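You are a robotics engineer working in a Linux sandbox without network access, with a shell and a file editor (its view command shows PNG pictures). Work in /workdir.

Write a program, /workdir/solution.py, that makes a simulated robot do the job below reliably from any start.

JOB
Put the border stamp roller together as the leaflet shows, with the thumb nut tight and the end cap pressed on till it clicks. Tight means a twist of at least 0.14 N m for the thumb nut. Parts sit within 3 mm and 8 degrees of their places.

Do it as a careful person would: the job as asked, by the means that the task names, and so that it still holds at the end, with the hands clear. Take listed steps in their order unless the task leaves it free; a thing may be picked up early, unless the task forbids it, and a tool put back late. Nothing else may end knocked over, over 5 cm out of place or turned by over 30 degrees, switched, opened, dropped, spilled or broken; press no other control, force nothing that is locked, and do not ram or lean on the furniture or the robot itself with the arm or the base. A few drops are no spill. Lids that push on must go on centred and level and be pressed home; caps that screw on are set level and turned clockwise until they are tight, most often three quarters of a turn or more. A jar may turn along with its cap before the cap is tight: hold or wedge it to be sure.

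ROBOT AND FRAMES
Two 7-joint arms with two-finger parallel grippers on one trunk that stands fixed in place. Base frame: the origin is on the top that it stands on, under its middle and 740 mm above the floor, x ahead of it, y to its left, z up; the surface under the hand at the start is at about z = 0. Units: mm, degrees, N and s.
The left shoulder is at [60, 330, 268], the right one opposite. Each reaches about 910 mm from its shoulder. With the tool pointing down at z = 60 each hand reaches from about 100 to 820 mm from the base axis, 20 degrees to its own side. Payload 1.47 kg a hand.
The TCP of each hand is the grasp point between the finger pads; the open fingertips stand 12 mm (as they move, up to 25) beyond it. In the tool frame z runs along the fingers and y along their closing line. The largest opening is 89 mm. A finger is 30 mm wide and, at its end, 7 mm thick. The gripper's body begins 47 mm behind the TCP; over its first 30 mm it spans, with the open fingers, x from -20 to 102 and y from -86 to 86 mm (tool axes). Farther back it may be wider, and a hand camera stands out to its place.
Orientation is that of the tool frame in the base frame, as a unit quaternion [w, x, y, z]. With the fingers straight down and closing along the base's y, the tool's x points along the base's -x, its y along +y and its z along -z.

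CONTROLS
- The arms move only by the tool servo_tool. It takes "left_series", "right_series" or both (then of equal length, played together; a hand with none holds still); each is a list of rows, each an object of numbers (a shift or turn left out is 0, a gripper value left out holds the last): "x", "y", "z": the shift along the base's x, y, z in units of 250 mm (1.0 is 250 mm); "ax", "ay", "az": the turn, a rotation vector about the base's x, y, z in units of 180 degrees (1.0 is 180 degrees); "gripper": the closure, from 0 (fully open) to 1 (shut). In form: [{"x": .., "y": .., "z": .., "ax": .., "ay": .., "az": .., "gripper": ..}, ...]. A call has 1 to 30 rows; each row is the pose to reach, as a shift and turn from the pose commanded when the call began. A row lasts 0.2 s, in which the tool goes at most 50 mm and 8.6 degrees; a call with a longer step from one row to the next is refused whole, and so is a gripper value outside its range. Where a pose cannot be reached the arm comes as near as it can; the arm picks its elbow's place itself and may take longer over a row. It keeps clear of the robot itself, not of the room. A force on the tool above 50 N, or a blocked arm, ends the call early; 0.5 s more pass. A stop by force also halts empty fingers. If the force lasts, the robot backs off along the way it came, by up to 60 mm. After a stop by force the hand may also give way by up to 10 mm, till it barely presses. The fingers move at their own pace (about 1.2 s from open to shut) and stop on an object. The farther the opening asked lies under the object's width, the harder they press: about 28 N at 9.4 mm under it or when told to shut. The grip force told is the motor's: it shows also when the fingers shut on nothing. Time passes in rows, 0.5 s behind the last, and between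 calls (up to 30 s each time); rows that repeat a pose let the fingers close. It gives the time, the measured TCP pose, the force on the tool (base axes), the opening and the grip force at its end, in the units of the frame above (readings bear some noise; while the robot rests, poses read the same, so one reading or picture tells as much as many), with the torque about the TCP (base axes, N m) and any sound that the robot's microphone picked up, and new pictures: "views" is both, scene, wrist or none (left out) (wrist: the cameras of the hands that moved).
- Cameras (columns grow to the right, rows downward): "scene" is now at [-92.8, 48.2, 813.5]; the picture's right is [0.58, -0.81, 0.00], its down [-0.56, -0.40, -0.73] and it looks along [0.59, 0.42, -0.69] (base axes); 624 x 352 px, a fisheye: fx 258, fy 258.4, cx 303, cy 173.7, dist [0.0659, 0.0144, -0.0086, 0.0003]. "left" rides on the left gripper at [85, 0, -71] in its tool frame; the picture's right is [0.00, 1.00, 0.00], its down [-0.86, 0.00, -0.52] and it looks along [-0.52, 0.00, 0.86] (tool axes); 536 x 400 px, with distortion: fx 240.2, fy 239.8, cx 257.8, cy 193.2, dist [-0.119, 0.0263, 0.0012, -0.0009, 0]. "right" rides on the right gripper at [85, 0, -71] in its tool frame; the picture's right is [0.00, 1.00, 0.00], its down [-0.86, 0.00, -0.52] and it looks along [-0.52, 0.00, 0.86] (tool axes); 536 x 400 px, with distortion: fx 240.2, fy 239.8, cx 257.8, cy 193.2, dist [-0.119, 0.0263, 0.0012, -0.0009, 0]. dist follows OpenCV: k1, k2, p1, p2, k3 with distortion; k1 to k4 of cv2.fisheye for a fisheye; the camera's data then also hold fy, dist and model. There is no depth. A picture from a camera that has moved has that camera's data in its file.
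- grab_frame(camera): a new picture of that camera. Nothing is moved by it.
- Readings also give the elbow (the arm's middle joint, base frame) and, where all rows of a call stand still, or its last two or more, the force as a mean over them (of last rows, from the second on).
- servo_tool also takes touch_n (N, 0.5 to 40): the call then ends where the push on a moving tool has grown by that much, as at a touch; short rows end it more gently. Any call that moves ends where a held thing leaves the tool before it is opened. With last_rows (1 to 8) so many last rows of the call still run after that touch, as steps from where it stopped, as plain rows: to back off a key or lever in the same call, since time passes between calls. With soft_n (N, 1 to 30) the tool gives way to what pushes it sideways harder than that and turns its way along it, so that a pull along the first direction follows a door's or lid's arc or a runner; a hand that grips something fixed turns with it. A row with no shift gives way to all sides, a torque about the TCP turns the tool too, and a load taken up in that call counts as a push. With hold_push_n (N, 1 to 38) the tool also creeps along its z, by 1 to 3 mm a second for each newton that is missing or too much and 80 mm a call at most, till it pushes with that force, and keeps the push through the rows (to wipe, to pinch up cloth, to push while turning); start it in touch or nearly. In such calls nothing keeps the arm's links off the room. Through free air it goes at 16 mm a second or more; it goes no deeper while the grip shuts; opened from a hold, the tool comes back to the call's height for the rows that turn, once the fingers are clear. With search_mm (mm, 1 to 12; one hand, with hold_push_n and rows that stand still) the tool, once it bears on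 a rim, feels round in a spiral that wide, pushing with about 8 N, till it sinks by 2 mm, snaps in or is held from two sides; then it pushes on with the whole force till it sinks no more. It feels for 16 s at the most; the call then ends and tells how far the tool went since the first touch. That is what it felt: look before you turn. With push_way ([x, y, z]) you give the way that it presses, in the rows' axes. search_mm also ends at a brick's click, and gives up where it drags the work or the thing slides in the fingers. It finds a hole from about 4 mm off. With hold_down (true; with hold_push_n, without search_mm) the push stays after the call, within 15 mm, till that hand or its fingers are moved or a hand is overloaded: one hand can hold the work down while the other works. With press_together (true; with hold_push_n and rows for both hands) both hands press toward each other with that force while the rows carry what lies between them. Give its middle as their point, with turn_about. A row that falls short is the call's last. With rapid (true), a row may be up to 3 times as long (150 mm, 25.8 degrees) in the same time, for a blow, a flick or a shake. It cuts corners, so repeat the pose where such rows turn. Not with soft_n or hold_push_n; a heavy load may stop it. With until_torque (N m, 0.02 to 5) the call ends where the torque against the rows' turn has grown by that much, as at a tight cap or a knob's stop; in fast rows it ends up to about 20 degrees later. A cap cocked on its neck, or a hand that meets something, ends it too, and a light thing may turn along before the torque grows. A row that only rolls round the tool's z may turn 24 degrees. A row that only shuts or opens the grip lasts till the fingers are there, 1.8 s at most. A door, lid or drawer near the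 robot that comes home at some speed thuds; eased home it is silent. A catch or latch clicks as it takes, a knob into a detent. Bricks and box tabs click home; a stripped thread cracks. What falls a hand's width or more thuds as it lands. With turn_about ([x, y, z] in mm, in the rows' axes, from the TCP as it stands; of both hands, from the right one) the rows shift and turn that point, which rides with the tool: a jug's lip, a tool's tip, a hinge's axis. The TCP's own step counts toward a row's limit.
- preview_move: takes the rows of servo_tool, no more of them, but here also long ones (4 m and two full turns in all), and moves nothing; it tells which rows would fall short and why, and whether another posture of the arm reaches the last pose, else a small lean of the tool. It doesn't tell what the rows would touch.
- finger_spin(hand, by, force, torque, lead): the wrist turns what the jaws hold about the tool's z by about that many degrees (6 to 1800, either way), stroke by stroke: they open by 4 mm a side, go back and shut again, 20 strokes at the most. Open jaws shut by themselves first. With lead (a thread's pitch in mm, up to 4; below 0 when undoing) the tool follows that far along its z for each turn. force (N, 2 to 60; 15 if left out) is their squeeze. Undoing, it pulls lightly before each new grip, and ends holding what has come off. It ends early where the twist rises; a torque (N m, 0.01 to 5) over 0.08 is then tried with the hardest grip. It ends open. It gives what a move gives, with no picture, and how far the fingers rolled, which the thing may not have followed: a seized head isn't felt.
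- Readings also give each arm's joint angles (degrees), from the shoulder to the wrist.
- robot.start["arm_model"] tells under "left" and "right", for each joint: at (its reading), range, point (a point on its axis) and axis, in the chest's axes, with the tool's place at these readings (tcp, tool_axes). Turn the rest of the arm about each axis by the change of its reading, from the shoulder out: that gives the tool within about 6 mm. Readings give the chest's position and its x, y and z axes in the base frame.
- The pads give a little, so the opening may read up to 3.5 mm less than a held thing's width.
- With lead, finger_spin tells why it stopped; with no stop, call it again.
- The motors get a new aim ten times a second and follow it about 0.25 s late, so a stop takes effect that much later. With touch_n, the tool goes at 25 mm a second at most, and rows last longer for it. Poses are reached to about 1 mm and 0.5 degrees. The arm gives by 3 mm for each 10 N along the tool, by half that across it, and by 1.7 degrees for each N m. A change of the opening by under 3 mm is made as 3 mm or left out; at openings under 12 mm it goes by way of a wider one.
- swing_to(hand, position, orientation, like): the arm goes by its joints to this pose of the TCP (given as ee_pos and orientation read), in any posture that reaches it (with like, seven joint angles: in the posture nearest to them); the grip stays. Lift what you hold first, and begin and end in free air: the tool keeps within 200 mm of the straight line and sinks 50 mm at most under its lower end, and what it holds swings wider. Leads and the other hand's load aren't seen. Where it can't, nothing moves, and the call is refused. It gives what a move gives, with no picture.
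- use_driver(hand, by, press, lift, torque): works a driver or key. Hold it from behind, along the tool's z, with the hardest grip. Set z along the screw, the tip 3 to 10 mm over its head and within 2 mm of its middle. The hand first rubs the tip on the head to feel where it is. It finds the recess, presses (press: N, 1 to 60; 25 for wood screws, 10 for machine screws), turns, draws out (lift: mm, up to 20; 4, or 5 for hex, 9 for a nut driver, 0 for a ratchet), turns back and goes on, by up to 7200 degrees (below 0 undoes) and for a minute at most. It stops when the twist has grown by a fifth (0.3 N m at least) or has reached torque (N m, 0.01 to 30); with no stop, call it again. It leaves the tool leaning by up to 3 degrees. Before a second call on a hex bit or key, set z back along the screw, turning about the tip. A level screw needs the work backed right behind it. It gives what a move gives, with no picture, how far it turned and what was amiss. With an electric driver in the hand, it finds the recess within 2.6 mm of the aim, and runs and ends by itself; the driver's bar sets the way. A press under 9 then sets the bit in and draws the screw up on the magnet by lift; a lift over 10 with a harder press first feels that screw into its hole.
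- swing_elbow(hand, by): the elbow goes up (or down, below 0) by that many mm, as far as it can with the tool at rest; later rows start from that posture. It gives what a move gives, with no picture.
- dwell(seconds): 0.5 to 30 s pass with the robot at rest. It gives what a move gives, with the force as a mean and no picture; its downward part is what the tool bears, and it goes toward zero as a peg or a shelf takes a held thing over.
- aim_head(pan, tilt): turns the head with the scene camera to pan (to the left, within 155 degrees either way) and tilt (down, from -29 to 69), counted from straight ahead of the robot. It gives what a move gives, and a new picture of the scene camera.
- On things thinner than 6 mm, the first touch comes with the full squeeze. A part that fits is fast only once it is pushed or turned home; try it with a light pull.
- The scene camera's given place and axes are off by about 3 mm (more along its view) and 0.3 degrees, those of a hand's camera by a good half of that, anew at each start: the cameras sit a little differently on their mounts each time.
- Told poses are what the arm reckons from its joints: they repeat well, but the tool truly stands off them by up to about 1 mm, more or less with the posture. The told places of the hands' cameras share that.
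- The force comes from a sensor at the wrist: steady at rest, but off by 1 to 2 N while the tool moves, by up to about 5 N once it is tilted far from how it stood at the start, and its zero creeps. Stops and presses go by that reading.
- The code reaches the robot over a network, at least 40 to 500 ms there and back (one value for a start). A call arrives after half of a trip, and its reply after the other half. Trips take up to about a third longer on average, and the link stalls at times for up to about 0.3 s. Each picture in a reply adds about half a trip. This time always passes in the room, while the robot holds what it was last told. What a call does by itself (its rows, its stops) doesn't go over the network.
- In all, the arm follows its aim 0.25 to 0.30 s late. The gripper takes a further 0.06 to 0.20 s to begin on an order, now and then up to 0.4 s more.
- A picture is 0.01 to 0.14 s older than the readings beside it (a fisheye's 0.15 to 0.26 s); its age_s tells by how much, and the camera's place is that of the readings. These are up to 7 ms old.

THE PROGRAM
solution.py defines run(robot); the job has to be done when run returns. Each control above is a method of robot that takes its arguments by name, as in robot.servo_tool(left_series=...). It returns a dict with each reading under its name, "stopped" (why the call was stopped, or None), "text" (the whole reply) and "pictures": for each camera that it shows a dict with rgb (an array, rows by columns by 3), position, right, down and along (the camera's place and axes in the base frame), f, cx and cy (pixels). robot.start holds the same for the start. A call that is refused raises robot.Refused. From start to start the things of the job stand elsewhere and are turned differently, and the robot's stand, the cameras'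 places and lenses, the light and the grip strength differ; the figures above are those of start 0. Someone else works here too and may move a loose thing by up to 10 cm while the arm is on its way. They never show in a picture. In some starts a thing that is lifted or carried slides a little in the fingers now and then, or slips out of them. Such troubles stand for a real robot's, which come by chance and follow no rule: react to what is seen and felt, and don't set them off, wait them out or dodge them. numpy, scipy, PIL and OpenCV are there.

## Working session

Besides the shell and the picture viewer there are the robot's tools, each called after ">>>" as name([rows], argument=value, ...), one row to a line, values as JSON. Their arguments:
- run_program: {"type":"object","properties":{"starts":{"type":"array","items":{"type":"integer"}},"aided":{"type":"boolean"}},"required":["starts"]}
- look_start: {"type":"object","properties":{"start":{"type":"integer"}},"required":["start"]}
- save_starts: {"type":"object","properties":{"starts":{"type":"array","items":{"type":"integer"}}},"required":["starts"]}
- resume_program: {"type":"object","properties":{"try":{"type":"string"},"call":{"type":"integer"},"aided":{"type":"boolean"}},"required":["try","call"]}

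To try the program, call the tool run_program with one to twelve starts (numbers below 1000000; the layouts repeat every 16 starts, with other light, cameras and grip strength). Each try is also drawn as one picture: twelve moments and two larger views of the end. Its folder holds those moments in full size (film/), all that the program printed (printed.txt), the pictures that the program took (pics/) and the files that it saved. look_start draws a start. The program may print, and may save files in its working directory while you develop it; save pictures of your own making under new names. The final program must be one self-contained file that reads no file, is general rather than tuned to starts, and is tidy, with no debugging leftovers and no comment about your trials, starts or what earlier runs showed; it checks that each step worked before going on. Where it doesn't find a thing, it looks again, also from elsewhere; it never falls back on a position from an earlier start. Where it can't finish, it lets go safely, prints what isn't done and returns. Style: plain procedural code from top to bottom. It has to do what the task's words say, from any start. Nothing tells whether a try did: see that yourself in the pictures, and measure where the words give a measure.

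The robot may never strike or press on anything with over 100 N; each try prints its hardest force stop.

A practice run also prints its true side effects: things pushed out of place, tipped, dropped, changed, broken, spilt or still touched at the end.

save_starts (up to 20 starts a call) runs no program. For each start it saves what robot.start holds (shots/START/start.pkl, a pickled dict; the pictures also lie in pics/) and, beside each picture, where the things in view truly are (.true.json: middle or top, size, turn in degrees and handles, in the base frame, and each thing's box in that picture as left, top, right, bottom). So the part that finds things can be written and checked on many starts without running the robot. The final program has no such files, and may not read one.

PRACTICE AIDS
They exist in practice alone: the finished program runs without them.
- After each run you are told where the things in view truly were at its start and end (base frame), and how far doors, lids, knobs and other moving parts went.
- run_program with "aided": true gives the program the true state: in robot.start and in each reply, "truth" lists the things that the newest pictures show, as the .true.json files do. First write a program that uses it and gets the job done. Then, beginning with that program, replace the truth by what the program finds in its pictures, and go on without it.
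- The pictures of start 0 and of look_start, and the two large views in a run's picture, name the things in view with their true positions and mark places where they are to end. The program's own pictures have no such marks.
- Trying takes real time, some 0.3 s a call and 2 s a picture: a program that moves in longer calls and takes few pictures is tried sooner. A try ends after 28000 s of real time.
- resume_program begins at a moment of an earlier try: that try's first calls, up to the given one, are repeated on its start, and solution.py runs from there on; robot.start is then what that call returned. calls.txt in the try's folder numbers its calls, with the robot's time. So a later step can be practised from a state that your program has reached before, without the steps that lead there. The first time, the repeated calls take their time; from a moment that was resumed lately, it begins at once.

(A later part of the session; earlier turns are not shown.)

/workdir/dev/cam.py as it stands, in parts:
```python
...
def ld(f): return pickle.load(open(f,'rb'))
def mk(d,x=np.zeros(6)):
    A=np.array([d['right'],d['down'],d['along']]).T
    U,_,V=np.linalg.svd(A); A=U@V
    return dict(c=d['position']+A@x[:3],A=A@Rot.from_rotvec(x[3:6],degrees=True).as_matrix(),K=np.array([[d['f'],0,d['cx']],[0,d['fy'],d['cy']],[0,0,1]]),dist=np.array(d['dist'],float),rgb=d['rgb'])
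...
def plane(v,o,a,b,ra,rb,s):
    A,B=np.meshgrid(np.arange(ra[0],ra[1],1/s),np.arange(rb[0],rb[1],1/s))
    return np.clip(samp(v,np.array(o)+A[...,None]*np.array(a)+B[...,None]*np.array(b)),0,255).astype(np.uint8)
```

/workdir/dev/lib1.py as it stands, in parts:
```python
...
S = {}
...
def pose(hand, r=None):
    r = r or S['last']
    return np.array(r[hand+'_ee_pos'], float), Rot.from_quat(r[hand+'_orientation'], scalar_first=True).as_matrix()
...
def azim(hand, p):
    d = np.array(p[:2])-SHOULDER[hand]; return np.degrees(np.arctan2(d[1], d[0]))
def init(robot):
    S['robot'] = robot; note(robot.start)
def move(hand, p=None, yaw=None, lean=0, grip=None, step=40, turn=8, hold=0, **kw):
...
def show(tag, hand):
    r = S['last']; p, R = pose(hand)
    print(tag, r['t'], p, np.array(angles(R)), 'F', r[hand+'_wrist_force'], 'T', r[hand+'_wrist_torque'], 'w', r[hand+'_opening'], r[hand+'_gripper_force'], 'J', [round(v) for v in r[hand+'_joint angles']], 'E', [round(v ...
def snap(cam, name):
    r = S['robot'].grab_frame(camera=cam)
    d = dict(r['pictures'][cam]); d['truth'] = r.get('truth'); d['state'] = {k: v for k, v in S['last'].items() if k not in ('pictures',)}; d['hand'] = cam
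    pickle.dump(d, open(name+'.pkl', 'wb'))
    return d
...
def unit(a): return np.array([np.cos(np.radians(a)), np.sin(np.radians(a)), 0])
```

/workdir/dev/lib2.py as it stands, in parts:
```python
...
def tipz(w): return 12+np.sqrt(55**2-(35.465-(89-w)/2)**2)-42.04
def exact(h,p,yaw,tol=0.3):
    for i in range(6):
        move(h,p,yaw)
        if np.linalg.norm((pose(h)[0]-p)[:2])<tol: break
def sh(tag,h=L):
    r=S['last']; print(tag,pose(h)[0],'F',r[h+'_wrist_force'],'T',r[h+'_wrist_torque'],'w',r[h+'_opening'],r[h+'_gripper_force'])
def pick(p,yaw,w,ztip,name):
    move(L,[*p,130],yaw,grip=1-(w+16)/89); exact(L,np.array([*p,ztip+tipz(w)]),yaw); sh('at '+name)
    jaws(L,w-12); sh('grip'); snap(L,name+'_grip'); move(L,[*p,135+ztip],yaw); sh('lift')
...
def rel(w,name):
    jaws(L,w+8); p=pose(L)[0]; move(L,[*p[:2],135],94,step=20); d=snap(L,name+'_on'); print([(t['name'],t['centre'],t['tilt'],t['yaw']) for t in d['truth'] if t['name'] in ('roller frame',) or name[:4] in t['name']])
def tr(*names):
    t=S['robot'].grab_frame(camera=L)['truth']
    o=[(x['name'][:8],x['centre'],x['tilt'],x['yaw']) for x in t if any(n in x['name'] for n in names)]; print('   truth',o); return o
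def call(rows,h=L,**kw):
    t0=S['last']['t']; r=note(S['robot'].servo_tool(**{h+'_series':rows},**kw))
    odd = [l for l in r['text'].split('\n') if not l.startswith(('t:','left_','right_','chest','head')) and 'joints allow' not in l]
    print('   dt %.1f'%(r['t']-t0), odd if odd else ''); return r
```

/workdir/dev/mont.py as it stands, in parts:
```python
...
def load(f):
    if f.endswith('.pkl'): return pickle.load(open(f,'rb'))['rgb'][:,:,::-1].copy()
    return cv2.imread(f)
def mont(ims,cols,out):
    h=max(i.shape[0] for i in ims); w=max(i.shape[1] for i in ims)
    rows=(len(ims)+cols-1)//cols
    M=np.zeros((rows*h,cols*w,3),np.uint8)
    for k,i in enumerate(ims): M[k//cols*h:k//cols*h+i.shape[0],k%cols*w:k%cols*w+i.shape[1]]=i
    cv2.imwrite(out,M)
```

```bash
cd /workdir; ls; ls dev; cat dev/lib1.py; cat dev/lib2.py
```

```text
dev
pics
runs
shots
solution.py
start0
cal1.py
cal2.npy
cam.py
e1.py
e2.py
e3.py
e4.py
e5.py
e6.py
e7.py
geo1.py
lib0.py
lib1.py
lib2.py
mont.py
v1.py
import numpy as np, cv2, pickle, time
from scipy.spatial.transform import Rotation as Rot
np.set_printoptions(precision=2, suppress=True, linewidth=200)
S = {}
SHOULDER = {'left': np.array([60., 330]), 'right': np.array([60., -330])}
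def note(r):
    S['last'] = r
    return r
def wrap(a): return (a+180) % 360-180
def pose(hand, r=None):
    r = r or S['last']
    return np.array(r[hand+'_ee_pos'], float), Rot.from_quat(r[hand+'_orientation'], scalar_first=True).as_matrix()
def down(yaw, pitch=0.0):
    return Rot.from_euler('z', yaw, degrees=True).as_matrix() @ Rot.from_euler('y', 180-pitch, degrees=True).as_matrix()
def angles(R):
    yaw = np.degrees(np.arctan2(-R[0,1], R[1,1]))
    h = np.array([np.cos(np.radians(yaw)), np.sin(np.radians(yaw)), 0])
    return yaw, np.degrees(np.arctan2(R[:,2]@h, -R[2,2]))
def azim(hand, p):
    d = np.array(p[:2])-SHOULDER[hand]; return np.degrees(np.arctan2(d[1], d[0]))
def init(robot):
    S['robot'] = robot; note(robot.start)
def move(hand, p=None, yaw=None, lean=0, grip=None, step=40, turn=8, hold=0, **kw):
    robot = S['robot']
    p0, R0 = pose(hand); y0, l0 = angles(R0)
    p = p0 if p is None else np.array(p, float)
    yaw = y0 if yaw is None else yaw
    j7 = S['last'][hand+'_joint angles'][6]*(1 if hand=='left' else -1)
    u0 = j7+wrap(y0-azim(hand,p0)-180-j7); u1 = wrap(yaw-azim(hand,p)-180)
    dy = u1-u0+azim(hand,p)-azim(hand,p0)
    n = int(max(1, np.ceil(np.linalg.norm(p-p0)/step), np.ceil(np.hypot(dy, lean-l0)/turn)))
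    path = [(p0+(p-p0)*f, down(y0+dy*f, l0+(lean-l0)*f)) for f in [(i+1)/n for i in range(n)] + [1.0]*hold]
    while path:
        part, path = path[:20], path[20:]
        rows = []
        for q, Q in part:
            d = (q-p0)/250; a = Rot.from_matrix(Q@R0.T).as_rotvec()/np.pi
            row = dict(x=d[0], y=d[1], z=d[2], ax=a[0], ay=a[1], az=a[2])
            if grip is not None: row['gripper'] = grip
            rows.append({k: float(v) for k, v in row.items()})
        p0, R0 = part[-1]
        r = note(robot.servo_tool(**{hand+'_series': rows}, **kw))
        odd = [l for l in r['text'].split('\n') if not l.startswith(('t:','left_','right_','chest','head')) and 'joints allow' not in l]
        if odd: print('   !', odd)
        if r['stopped']:
            return r
    return r
def jaws(hand, w, n=1):
    r = note(S['robot'].servo_tool(**{hand+'_series': [{'gripper': float(np.clip(1-w/89, 0, 1))}]*n}))
    return r
def show(tag, hand):
    r = S['last']; p, R = pose(hand)
    print(tag, r['t'], p, np.array(angles(R)), 'F', r[hand+'_wrist_force'], 'T', r[hand+'_wrist_torque'], 'w', r[hand+'_opening'], r[hand+'_gripper_force'], 'J', [round(v) for v in r[hand+'_joint angles']], 'E', [round(v) for v in r[hand+'_elbow']])
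def snap(cam, name):
    r = S['robot'].grab_frame(camera=cam)
    d = dict(r['pictures'][cam]); d['truth'] = r.get('truth'); d['state'] = {k: v for k, v in S['last'].items() if k not in ('pictures',)}; d['hand'] = cam
    pickle.dump(d, open(name+'.pkl', 'wb'))
    return d
CAM = np.array([85., 0, -71])
def unit(a): return np.array([np.cos(np.radians(a)), np.sin(np.radians(a)), 0])
L='left'
def tipz(w): return 12+np.sqrt(55**2-(35.465-(89-w)/2)**2)-42.04
def exact(h,p,yaw,tol=0.3):
    for i in range(6):
        move(h,p,yaw)
        if np.linalg.norm((pose(h)[0]-p)[:2])<tol: break
def sh(tag,h=L):
    r=S['last']; print(tag,pose(h)[0],'F',r[h+'_wrist_force'],'T',r[h+'_wrist_torque'],'w',r[h+'_opening'],r[h+'_gripper_force'])
def pick(p,yaw,w,ztip,name):
    move(L,[*p,130],yaw,grip=1-(w+16)/89); exact(L,np.array([*p,ztip+tipz(w)]),yaw); sh('at '+name)
    jaws(L,w-12); sh('grip'); snap(L,name+'_grip'); move(L,[*p,135+ztip],yaw); sh('lift')
def put(ax,w,ztip,z0,z1,name,offs=((0,0),)):
    o=ztip+tipz(w)
    move(L,[*ax,135+ztip],94); snap(L,name+'_over')
    for k,off in enumerate(offs):
        q=ax+off
        exact(L,np.array([*q,z0+3+o]),94); sh(f'{name} above {off}')
        r=move(L,[*q,z1+o],94,step=2,touch_n=4); sh('   bottom %.1f'%(pose(L)[0][2]-o))
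        if k<len(offs)-1:
            move(L,[*pose(L)[0][:2],z0+5+o],94,step=8); snap(L,f'{name}_t{k}')
def rel(w,name):
    jaws(L,w+8); p=pose(L)[0]; move(L,[*p[:2],135],94,step=20); d=snap(L,name+'_on'); print([(t['name'],t['centre'],t['tilt'],t['yaw']) for t in d['truth'] if t['name'] in ('roller frame',) or name[:4] in t['name']])
def tr(*names):
    t=S['robot'].grab_frame(camera=L)['truth']
    o=[(x['name'][:8],x['centre'],x['tilt'],x['yaw']) for x in t if any(n in x['name'] for n in names)]; print('   truth',o); return o
def call(rows,h=L,**kw):
    t0=S['last']['t']; r=note(S['robot'].servo_tool(**{h+'_series':rows},**kw))
    odd = [l for l in r['text'].split('\n') if not l.startswith(('t:','left_','right_','chest','head')) and 'joints allow' not in l]
    print('   dt %.1f'%(r['t']-t0), odd if odd else ''); return r
```

```bash
cd /workdir; cat dev/e5.py; echo -----; cat dev/e7.py; echo ------; cat dev/cam.py; echo -----; cat dev/mont.py; echo ----; cat dev/cal1.py
```

```text
def spiral(R=1.8):
    a=np.linspace(0,1,24); rr=R*np.sin(np.pi*a*0.95)**0.7
    call([dict(x=r*np.cos(6*np.pi*s)/250,y=r*np.sin(6*np.pi*s)/250,z=-(0.6+0.6*s)/250) for r,s in zip(rr,a)])
def ins(q,o,z0,z1,yaw,ok):
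    exact(L,np.array([*q,z0+3+o]),yaw,0.45)
    for k in range(3):
        move(L,[*pose(L)[0][:2],z1+o],yaw,step=3,touch_n=3); z=pose(L)[0][2]-o; sh(f'bottom {z:.1f}')
        if z<ok: break
        spiral()
def roll(by,step,**kw):
    n=int(np.ceil(abs(by)/step))
    return call([dict(az=-by*(i+1)/n/180) for i in range(n)],**kw)
def run(robot):
    init(robot); sh('start')
    A=np.array([308.7,126.4])
    ins(A,2+tipz(52),81,55,94,58); rel(52,'blue')
    pick([391.5,253.5],45,28,5,'thumb')
    o=5+tipz(28)
    move(L,[*A,135],-80); ins(A,o,81,70,-80,80.5); show('nut',L); tr('nut','frame')
    for k in range(9):
        try: r=roll(150,20,hold_push_n=8,until_torque=0.06)
        except robot.Refused as e:
            print(e); r=roll(150,8,hold_push_n=8,until_torque=0.06)
        show('turned',L); t=tr('nut','frame')
        if r['stopped'] or t[1][1][2]<=77: break
        if k%2:
            jaws(L,38); roll(-300,23); p=pose(L)[0]; jaws(L,0); show('regrip',L)
    for k in range(3):
        r=roll(25,2,hold_push_n=20,until_torque=0.1); show('tight',L); tr('nut','frame')
-----
def travel(p,yaw):
    "straight, pushed out from the arm's base"
    h=L; p=np.array(p,float); p0,R0=pose(h); y0,l0=angles(R0)
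    j7=S['last'][h+'_joint angles'][6]
    u0=j7+wrap(y0-azim(h,p0)-180-j7); u1=wrap(yaw-azim(h,p)-180)
    f=np.linspace(0,1,400); P=p0+(p-p0)*f[:,None]
    d=P[:,:2]-SHOULDER[h]; r=np.linalg.norm(d,axis=1); rm=min(235,r[0],r[-1])
    P[:,:2]=SHOULDER[h]+d*(np.maximum(r,rm)/r)[:,None]
    Y=np.degrees(np.arctan2(d[:,1],d[:,0]))+180+u0+(u1-u0)*f
    c=np.r_[0,np.cumsum(np.maximum(np.linalg.norm(np.diff(P,axis=0),axis=1)/47,abs(np.diff(Y))/8.2))]
    n=int(np.ceil(c[-1]+1e-6)); s=np.linspace(0,c[-1],n+1)[1:]
    path=[(np.array([np.interp(t,c,P[:,k]) for k in range(3)]),down(np.interp(t,c,Y),l0*(1-t/c[-1]))) for t in s]
    while path:
        part,path=path[:20],path[20:]
        rows=[dict(zip(['x','y','z','ax','ay','az'],map(float,np.r_[(q-p0)/250,Rot.from_matrix(Q@R0.T).as_rotvec()/np.pi]))) for q,Q in part]
        p0,R0=part[-1]
        r=note(S['robot'].servo_tool(left_series=rows))
        odd = [l for l in r['text'].split('\n') if not l.startswith(('t:','left_','right_','chest','head')) and 'joints allow' not in l]
        if odd: print(odd)
def run(robot):
    init(robot)
    move('right',[250,-520,340],angles(pose('right')[1])[0]-azim('right',pose('right')[0])-45+(40 if False else 0))
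    T=robot.start['truth']; fy=T[0]['centre'][1]
    spots=[(270,20),(250,-230),(480,-230),(500,0),(500,230),(490,450)]+([(480,690),(230,720)] if fy>400 else [])
    if pose(L)[0][1]>150: spots=spots[::-1]
    seen={}
    for k,c in enumerate(spots):
        yaw=azim(L,c)+180; travel(np.r_[c,260]+85*unit(yaw),yaw); d=snap(L,f's{k}')
        for t in d['truth']: seen[(t['name'],t['centre'][0]//30 if t['name'] in('spacer','leaflet') else 0,t['centre'][1]//30 if t['name'] in('spacer','leaflet') else 0)]=t
    todo=[]
    for t in seen.values():
        c=np.array(t['centre'][:2])
        if t['name']=='roller frame': todo+=[('frame',c+89*unit(t['yaw'])[:2])]
        elif t['name'] not in ('leaflet','project board','peg board'): todo.append((t['name'].split()[0],c))
    k=0
    while todo:
        p,R=pose(L); cam=(p+R@CAM)[:2]
        todo.sort(key=lambda a:np.linalg.norm(a[1]-cam)); n,c=todo.pop(0)
        best=None
        for off in (0,30,60):
            cc=c+off*unit(azim(L,c))[:2]
            for y in range(0,360,10):
                q=cc+85*unit(y)[:2]; r=np.linalg.norm(q-SHOULDER[L]); u=wrap(y-azim(L,q)-180)
                if 228<r<670 and abs(u)<158 and q[0]<490 and min(np.linalg.norm(cc-SHOULDER[L]),np.linalg.norm(q-SHOULDER['right'])-30)>140 and np.linalg.norm(q)>170:
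                    cost=abs(u-S['last']['left_joint angles'][6])+off*20
                    if best is None or cost<best[0]: best=(cost,q,y)
        travel([*best[1],122],best[2]); snap(L,f'c{k}_{n}'); k+=1
    for w in (68,34): jaws(L,w); snap(L,f'w{w}')
    jaws(L,0); snap(L,'w0')
    out=[]
    for rad in [(250,450),(300,550),(370,640)][int(T[0]['centre'][0])%3]:
        best=None
        for a in range(-90,70,3):
            q=SHOULDER[L]+rad*unit(a)[:2]
            if not(130<q[0]<450 and q[1]<fy+250 and np.linalg.norm(q-SHOULDER['right'])>200 and np.linalg.norm(q)>180): continue
            cl=min(np.linalg.norm(q-t['centre'][:2])-np.hypot(*t['size'][:2])/2 for t in seen.values() if t['name']!='leaflet')
            if best is None or cl>best[0]: best=(cl,q,a)
        if best is None or best[0]<25 or best[1][1]<[t for t in seen.values() if 'proj' in t['name']][0]['centre'][1]: continue
        _,q,a=best; yaw=a+90
        travel([*q,125],yaw); move(L,[*q,31],yaw); move(L,[*q,18],yaw,step=1.5,touch_n=2.5); p0=pose(L)[0]; e=unit(a); t=unit(a+90)
        print('rad',rad,'touch z',p0[2],S['last']['left_joint angles'])
        tot=np.zeros(3)
        for d in [(0,0,-3),(0,0,-3),(-1.5,0,0),(0,0,-3),(-1.5,0,0),(0,1,0)]:
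            v=(d[0]*e+d[1]*t+[0,0,d[2]])/250; tot+=d
            r=note(robot.servo_tool(left_series=[dict(x=v[0]*f,y=v[1]*f,z=v[2]*f) for f in (.5,1,1,1)]))
            B=np.array([e,t,[0,0,1]]); print(tot,B@(pose(L)[0]-p0),B@r['left_wrist_force'],(B@pose(L)[1][:,2])[:2]*57.3)
        move(L,[*q,125],yaw)
    if 150<fy<190:
        travel([330,-150,250],0); jaws(L,40); move('right',[330,-330,290],90,55); snap('right','side_x'); jaws(L,89); snap('right','side_x89'); jaws(L,40)
        travel([330,-150,250],-90); snap('right','side_y'); jaws(L,89); snap('right','side_y89')
    print(' '*1500)
------
import numpy as np, cv2, pickle, glob
from scipy.spatial.transform import Rotation as Rot
from scipy.optimize import least_squares
from scipy.ndimage import map_coordinates
np.set_printoptions(precision=2, suppress=True, linewidth=200)
def ld(f): return pickle.load(open(f,'rb'))
def mk(d,x=np.zeros(6)):
    A=np.array([d['right'],d['down'],d['along']]).T
    U,_,V=np.linalg.svd(A); A=U@V
    return dict(c=d['position']+A@x[:3],A=A@Rot.from_rotvec(x[3:6],degrees=True).as_matrix(),K=np.array([[d['f'],0,d['cx']],[0,d['fy'],d['cy']],[0,0,1]]),dist=np.array(d['dist'],float),rgb=d['rgb'])
def proj(v,P):
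    P=np.asarray(P,float); q=(P-v['c'])@v['A']; x=q[...,0]/q[...,2]; y=q[...,1]/q[...,2]
    k1,k2,p1,p2,k3=v['dist']; r=x*x+y*y; s=1+k1*r+k2*r*r+k3*r**3
    K=v['K']
    return np.stack([K[0,0]*(x*s+2*p1*x*y+p2*(r+2*x*x))+K[0,2],K[1,1]*(y*s+p1*(r+2*y*y)+2*p2*x*y)+K[1,2]],-1)
def rays(v,uv):
    u=cv2.undistortPointsIter(np.asarray(uv,float).reshape(-1,1,2),v['K'],v['dist'],None,None,(3,30,1e-9))[:,0]
    return np.c_[u,np.ones(len(u))]@v['A'].T
def onz(v,uv,z):
    r=rays(v,uv); return v['c']+r*((z-v['c'][2])/r[:,2:3])
def samp(v,P,interp=cv2.INTER_CUBIC):
    uv=proj(v,P).astype(np.float32)
    return cv2.remap(v['rgb'].astype(np.float32),uv[...,0],uv[...,1],interp)
def plane(v,o,a,b,ra,rb,s):
    A,B=np.meshgrid(np.arange(ra[0],ra[1],1/s),np.arange(rb[0],rb[1],1/s))
    return np.clip(samp(v,np.array(o)+A[...,None]*np.array(a)+B[...,None]*np.array(b)),0,255).astype(np.uint8)
-----
import sys,pickle,cv2,numpy as np
def load(f):
    if f.endswith('.pkl'): return pickle.load(open(f,'rb'))['rgb'][:,:,::-1].copy()
    return cv2.imread(f)
def mont(ims,cols,out):
    h=max(i.shape[0] for i in ims); w=max(i.shape[1] for i in ims)
    rows=(len(ims)+cols-1)//cols
    M=np.zeros((rows*h,cols*w,3),np.uint8)
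    for k,i in enumerate(ims): M[k//cols*h:k//cols*h+i.shape[0],k%cols*w:k%cols*w+i.shape[1]]=i
    cv2.imwrite(out,M)
----
from cam import *
ds=[ld(f) for f in sorted(glob.glob('/workdir/runs/005_start2/v*.pkl'))]
P0=np.array([[208,121,14.],[456,220,14],[422,112,14],[392,198,10]]); R0=[23.8,23.8,23.8,11]
obs=[]
th=np.linspace(0,2*np.pi,90,endpoint=False); dirs=np.c_[np.cos(th),np.sin(th),0*th]
for i,d in enumerate(ds[:19]):
    v=mk(d)
    for j in range(3):
        uv=proj(v,P0[j]+dirs*30)
        if uv.min()<3 or uv[:,0].max()>532 or uv[:,1].max()>(300 if uv[:,0].min()>175 and uv[:,0].max()<340 else 235): continue
        c=P0[j].copy()
        for it,w in enumerate([6,2.5,2.5]):
            rr=np.arange(R0[j]-w,R0[j]+w,0.05)
            im=samp(v,c+dirs[:,None]*rr[None,:,None])
            f=(im[...,0]-im[...,1]) if j<2 else im[...,0]-im[...,2]
            g=np.gradient(cv2.GaussianBlur(f,(0,0),6,sigmaY=0.1),axis=1); r=rr[g.argmax(1)]
            pts=c+dirs*r[:,None]
            s=least_squares(lambda x:np.linalg.norm(pts[:,:2]-x[:2],axis=1)-x[2],[c[0],c[1],R0[j]],loss='soft_l1',f_scale=0.15)
            c[:2]=s.x[:2]
        obs.append((i,j,proj(v,c))); print(i,j,s.x,np.median(abs(s.fun)).round(2),end=' | ')
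print()
for full in (0,1):
    def res(x):
        cx=x[:6]*[1,1,1,full,full,full]
        return np.concatenate([proj(mk(ds[i],cx),x[6+3*j:9+3*j])-uv for i,j,uv in obs])
    s=least_squares(res,np.r_[np.zeros(6),P0[:3].ravel()])
    print(s.x, np.std(s.fun))
print(s.fun.reshape(-1,2).T)
np.save('/workdir/dev/cal2.npy',s.x[:6])
def res(x):
    return np.concatenate([proj(mk(ds[i],x[:6]),np.r_[x[6+2*j:8+2*j],14])-uv for i,j,uv in obs if i not in(14,15)])
s=least_squares(res,np.r_[np.zeros(6),P0[:3,:2].ravel()]); print(s.x,np.std(s.fun)); np.save('/workdir/dev/cal2.npy',s.x[:6])
```

View /workdir/start0/pics/000_scene.png

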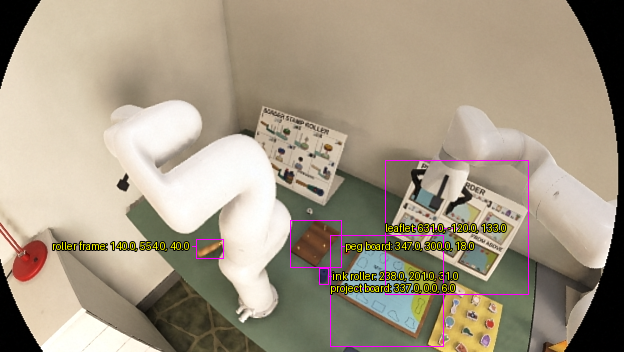

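```bash
cd /workdir; ls runs; ls runs/008_start2; cat runs/008_start2/printed.txt | cut -c1-260 | tail -50; tail -5 runs/008_start2/calls.txt
```

```text
002_start1
004_start2
005_start2
006_start2
007_start2
008_start2
009_start0
009_start1
009_start10
009_start15
009_start3
009_start5
009_start6
009_start7
010_start11
010_start12
010_start13
010_start14
010_start18
010_start4
010_start8
010_start9
blue_on.pkl
calls.txt
film
film.png
pics
printed.txt
solution.py
thumb_grip.pkl
start [307.4 129.  110.2] F [0.0, 0.3, -0.3] T [-0.03, -0.01, -0.01] w 52.1 28.2
   ! ["stopped in row 7 (left hand): the force on the tool changed by as much as was asked; the commanded pose now lies on the row's line, as far along as the tool got"]
bottom 67.8 [308.7 126.4  92.1] F [-0.2, 0.3, -0.2] T [-0.04, -0.03, -0.01] w 52.1 27.9
   dt 5.5 
bottom 54.2 [309.7 126.5  78.5] F [-0.2, 0.3, -0.2] T [-0.03, -0.02, -0.01] w 52.1 28.2
[('roller frame', [301.0, 214.0, 40.0], 0, -84.0), ('blue stamp wheel', [310.0, 126.0, 61.0], 0, -99.0)]
at thumb [391.7 253.7  30. ] F [0.0, 0.3, 0.0] T [-0.04, 0.01, -0.01] w 44.0 0.1
grip [391.7 253.7  30. ] F [-0.2, 0.4, 0.1] T [-0.04, 0.0, -0.01] w 27.9 27.8
lift [390.5 253.7 139.6] F [0.0, 0.2, 0.1] T [-0.03, 0.01, -0.02] w 27.9 28.3
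   ! ["stopped in row 5 (left hand): the force on the tool changed by as much as was asked; the commanded pose now lies on the row's line, as far along as the tool got"]
bottom 75.3 [309.  126.1 105. ] F [-0.6, 0.0, 0.5] T [-0.11, -0.05, 0.0] w 27.9 28.2
nut 185.5 [309.  126.1 105. ] [-80.02   0.01] F [-0.6, 0.0, 0.5] T [-0.11, -0.05, 0.0] w 27.9 28.2 J [-5, -23, 46, 156, 25, 43, 121] E [-19, 285, 551]
   truth [('roller f', [300.0, 215.0, 40.0], 0, -84.0), ('thumb nu', [309.0, 126.0, 83.0], 0, -105.0)]
   dt 3.4 
turned 188.9 [309.7 126.5 104.5] [130.2    0.21] F [-2.5, 2.5, 7.3] T [0.01, 0.07, 0.02] w 27.6 27.5 J [20, -17, 20, 156, 9, 41, -18] E [16, 327, 562]
   truth [('roller f', [303.0, 215.0, 40.0], 0, -85.0), ('thumb nu', [310.0, 126.0, 83.0], 0, 105.0)]
   dt 2.6 
turned 191.5 [309.9 126.3 104. ] [-19.92   0.25] F [-2.6, 2.4, 9.2] T [0.04, 0.08, 0.02] w 27.6 27.9 J [42, -17, -4, 157, -2, 40, -160] E [37, 355, 564]
   truth [('roller f', [303.0, 215.0, 40.0], 0, -85.0), ('thumb nu', [310.0, 126.0, 83.0], 0, -45.0)]
   dt 3.5 
regrip 198.5 [309.3 126.4 100.3] [-79.7    0.16] F [0.4, -0.1, 0.2] T [-0.04, -0.01, -0.03] w 27.6 27.9 J [-2, -21, 43, 156, 22, 42, 123] E [-10, 292, 555]
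   dt 3.6 
turned 202.1 [309.8 126.1  99.6] [130.2   0. ] F [-2.2, 3.1, 9.8] T [0.02, 0.03, 0.02] w 27.6 27.6 J [22, -16, 18, 157, 8, 39, -16] E [21, 328, 563]
   truth [('roller f', [303.0, 215.0, 40.0], 0, -86.0), ('thumb nu', [310.0, 126.0, 82.0], 0, 165.0)]
   dt 2.5 
turned 204.6 [309.6 126.3  99.1] [-19.92   0.02] F [-2.7, 2.7, 7.9] T [-0.02, 0.05, 0.02] w 27.6 27.8 J [44, -16, -5, 157, -2, 39, -159] E [42, 353, 564]
   truth [('roller f', [303.0, 215.0, 40.0], 0, -86.0), ('thumb nu', [310.0, 126.0, 82.0], 0, 15.0)]
   dt 3.5 
regrip 211.7 [309.1 126.7  96.4] [-79.86   0.34] F [0.4, 0.1, 0.1] T [-0.03, 0.02, -0.01] w 27.6 27.8 J [0, -20, 42, 157, 21, 40, 124] E [-4, 295, 557]
   dt 3.5 
turned 215.2 [309.8 125.5  95.7] [130.1  -0.1] F [-2.4, -0.9, 6.4] T [-0.05, 0.09, 0.02] w 27.6 28.1 J [23, -16, 17, 157, 7, 38, -16] E [26, 328, 564]
   truth [('roller f', [303.0, 215.0, 40.0], 0, -86.0), ('thumb nu', [310.0, 126.0, 81.0], 0, -135.0)]
   dt 3.0 
turned 218.2 [309.8 125.8  95.2] [-19.58   0.38] F [-2.3, 3.1, 9.2] T [0.03, 0.06, 0.01] w 27.6 27.9 J [44, -15, -5, 157, -2, 37, -159] E [44, 352, 564]
   truth [('roller f', [303.0, 214.0, 40.0], 0, -85.0), ('thumb nu', [310.0, 125.0, 81.0], 0, 76.0)]
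   dt 3.5 
regrip 225.0 [309.7 126.2  92.7] [-79.86   0.16] F [0.5, 0.2, 1.8] T [-0.03, -0.02, -0.01] w 27.6 27.2 J [1, -19, 40, 157, 19, 39, 125] E [4, 297, 558]
   dt 1.1 ['stopped in row 3 (left hand): the torque grew by the amount asked; the commanded pose is now the measured one']
turned 226.1 [309.5 125.8  92.7] [-93.56   0.16] F [-0.3, -0.9, 1.3] T [-0.05, 0.04, -0.01] w 27.6 28.0 J [4, -18, 38, 157, 18, 39, 112] E [7, 301, 559]
   truth [('roller f', [304.0, 214.0, 40.0], 0, -86.0), ('thumb nu', [310.0, 125.0, 81.0], 0, 62.0)]
   dt 6.4 
tight 232.5 [312.5 125.   92.3] [-118.5     0.27] F [-3.5, 4.3, 20.8] T [0.06, 0.08, 0.04] w 27.6 28.2 J [7, -17, 34, 157, 15, 38, 89] E [15, 306, 561]
   truth [('roller f', [310.0, 213.0, 40.0], 0, -89.0), ('thumb nu', [312.0, 124.0, 81.0], 0, 37.0)]
   dt 1.4 ['stopped in row 3 (left hand): the torque grew by the amount asked; the commanded pose is now the measured one']
tight 233.9 [312.2 125.5  92.4] [-120.25    0.27] F [-1.0, 1.1, 1.6] T [0.0, 0.05, -0.03] w 27.6 27.7 J [8, -17, 33, 157, 15, 38, 87] E [14, 307, 561]
   truth [('roller f', [308.0, 213.0, 40.0], 0, -88.0), ('thumb nu', [312.0, 124.0, 81.0], 0, 35.0)]
   dt 1.9 ['stopped in row 4 (left hand): the torque grew by the amount asked; the commanded pose is now the measured one']
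tight 235.8 [314.8 124.   92.5] [-125.59    0.36] F [-1.4, 0.7, 1.2] T [-0.04, -0.01, -0.02] w 27.6 27.8 J [8, -16, 33, 156, 14, 38, 83] E [19, 307, 562]
   truth [('roller f', [317.0, 212.0, 40.0], 0, -92.0), ('thumb nu', [314.0, 123.0, 81.0], 0, 30.0)]
158 232.7 s grab_frame
159 233.9 s servo_tool
160 234.1 s grab_frame
161 235.8 s servo_tool
162 236.0 s grab_frame
```

```bash
cd /workdir/dev; python3 -c "
from mont import *
import glob
fs=sorted(glob.glob('../runs/010_start4/side*.pkl')); print(fs)
mont([load(f) for f in fs],2,'/tmp/m.png')
"
```

```text
['../runs/010_start4/side_x.pkl', '../runs/010_start4/side_x89.pkl', '../runs/010_start4/side_y.pkl', '../runs/010_start4/side_y89.pkl']
```

View /tmp/m.png

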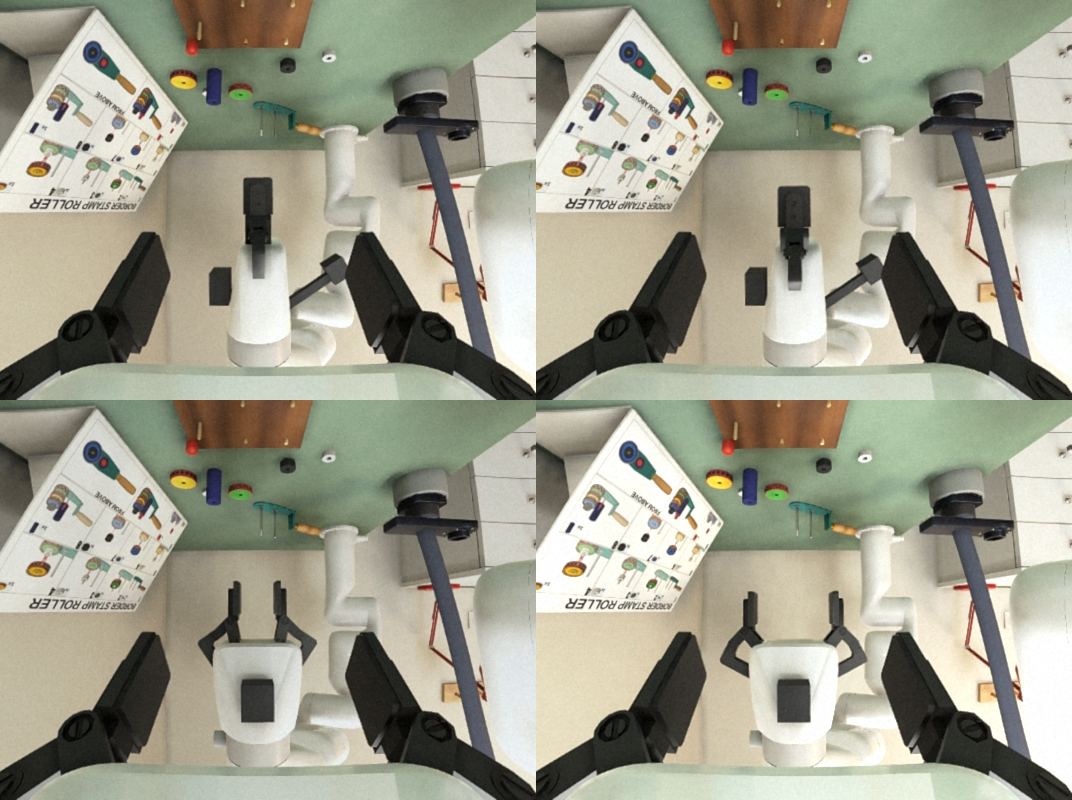

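```bash
cd /workdir/dev; cat > /tmp/a.py <<'E'
import sys; sys.path.insert(0,'/workdir/dev')
from cam import *; from mont import *
ims=[]
for n,ax in (('side_x',0),('side_y',1),('side_y89',1)):
    d=ld(f'/workdir/runs/010_start4/{n}.pkl'); v=mk(d); s=d['state']
    p=np.array(s['left_ee_pos']); R=Rot.from_quat(s['left_orientation'],scalar_first=True).as_matrix()
    im=plane(v,p,R[:,ax],R[:,2],(-110,120),(-200,40),2.4)[:,:,::-1].copy()
    for a in range(-100,121,20):
        x=int((a+110)*2.4); cv2.line(im,(x,0),(x,1000),(255,128,0),1); cv2.putText(im,str(a),(x+1,12),0,0.35,(0,0,255))
    for a in range(-200,41,20):
        y=int((a+200)*2.4); cv2.line(im,(0,y),(1000,y),(255,128,0),1); cv2.putText(im,str(a),(1,y-1),0,0.35,(0,0,255))
    ims.append(im)
mont(ims,3,'/tmp/m.png')
E
python3 /tmp/a.py
```

```text
(no output)
```

View /tmp/m.png

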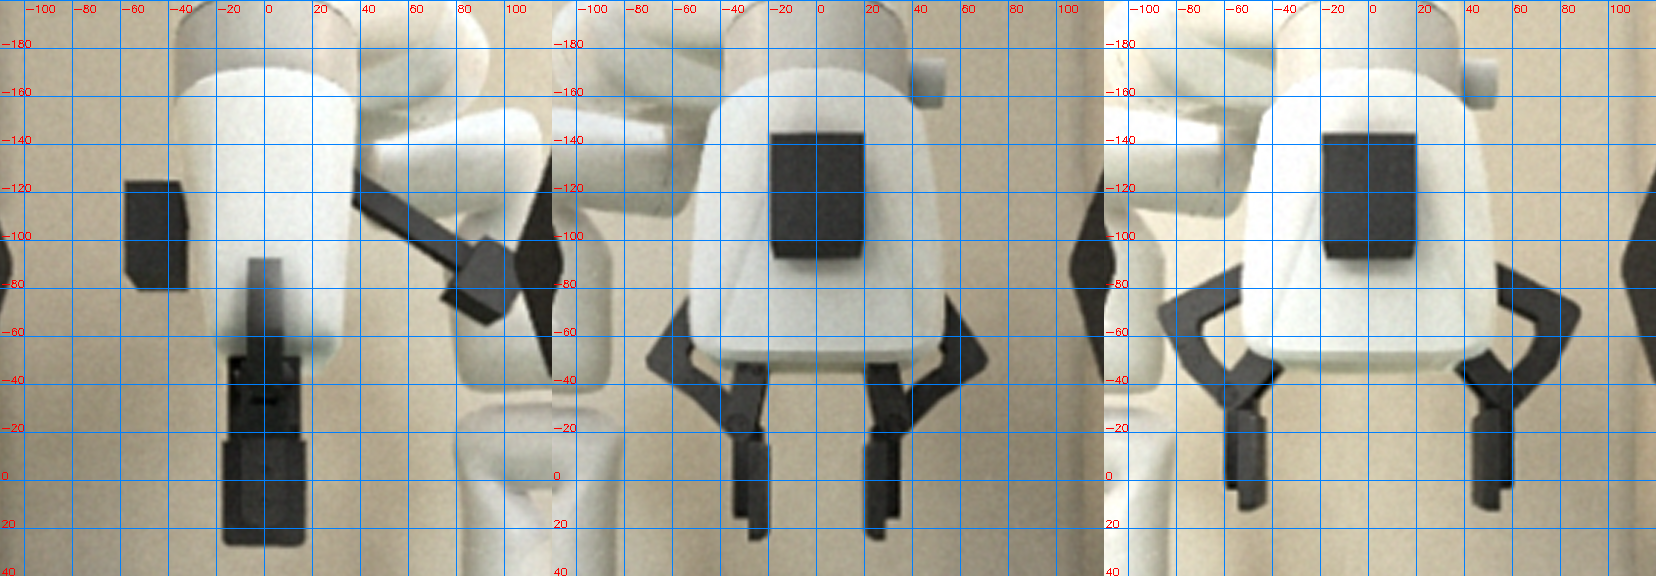

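```bash
cd /workdir; cat > dev/e8.py <<'E'
def spiral(R=1.8):
    a=np.linspace(0,1,24); rr=R*np.sin(np.pi*a*0.95)**0.7
    call([dict(x=r*np.cos(6*np.pi*s)/250,y=r*np.sin(6*np.pi*s)/250,z=-(0.6+0.6*s)/250) for r,s in zip(rr,a)])
def ins(q,o,z0,z1,yaw,ok):
    exact(L,np.array([*q,z0+3+o]),yaw,0.45)
    for k in range(3):
        move(L,[*pose(L)[0][:2],z1+o],yaw,step=3,touch_n=3); z=pose(L)[0][2]-o; sh(f'bottom {z:.1f}')
        if z<ok: break
        spiral()
def roll(by,step,dz=0,hold=0,**kw):
    n=int(np.ceil(abs(by)/step))
    return call([dict(az=-by*min(i+1,n)/n/180,z=dz*min(i+1,n)/n/250) for i in range(n+hold)],**kw)
def push(F):
    for k in range(4):
        f=np.array(S['last']['left_wrist_force']); e=unit(azim(L,pose(L)[0])); t=unit(azim(L,pose(L)[0])+90)
        if k and abs(f[2]-F)<2: break
        dz=(F-f[2])/2.9
        v=(np.array([0,0,-dz])-0.65*dz*e+(f@e)*e*0.4+(f@t)*t*0.3)/250
        call([dict(x=v[0]*s,y=v[1]*s,z=v[2]*s) for s in (.33,.66,1,1)]); sh('  push')
def run(robot):
    init(robot); sh('start')
    A=np.array([308.7,126.4])
    ins(A,2+tipz(52),81,55,94,58); A=pose(L)[0][:2]; rel(52,'blue')
    pick([391.5,253.5],45,28,5,'thumb')
    o=5+tipz(28)
    move(L,[*A,135],-65); ins(A,o,81,70,-65,77); show('nut',L); tr('nut','frame')
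    z0=pose(L)[0][2]-0.3; turned=0
    for k in range(8):
        dz=z0-(turned+300)/360-pose(L)[0][2]
        rows=[dict(az=-300*(i+1)/13/180,z=dz*(i+1)/13/250) for i in range(13)]
        rows+=[dict(rows[-1],gripper=1-37/89)]+[dict(az=-300*(12-i)/13/180,z=dz/250) for i in range(13)]+[dict(z=dz/250,gripper=1-16/89)]
        call(rows); turned+=300; show('stroke',L); tr('nut','frame')
    snap(L,'nutgrip')
    push(20)
    for k in range(9):
        r=roll(32,4,dz=-0.09,hold=2); sh('turn'); t=tr('nut','frame')
        if abs(r['left_wrist_torque'][2])>0.09: break
    for k in range(3):
        r=roll(6,2,hold=2); sh('tight20'); t=tr('nut','frame')
        if abs(r['left_wrist_torque'][2])>0.3: break
    push(30)
    for k in range(3):
        r=roll(6,2,hold=2); sh('tight30'); t=tr('nut','frame')
        if abs(r['left_wrist_torque'][2])>0.3: break
E
cat dev/lib1.py dev/lib2.py dev/e8.py > solution.py
```

```text
(no output)
```

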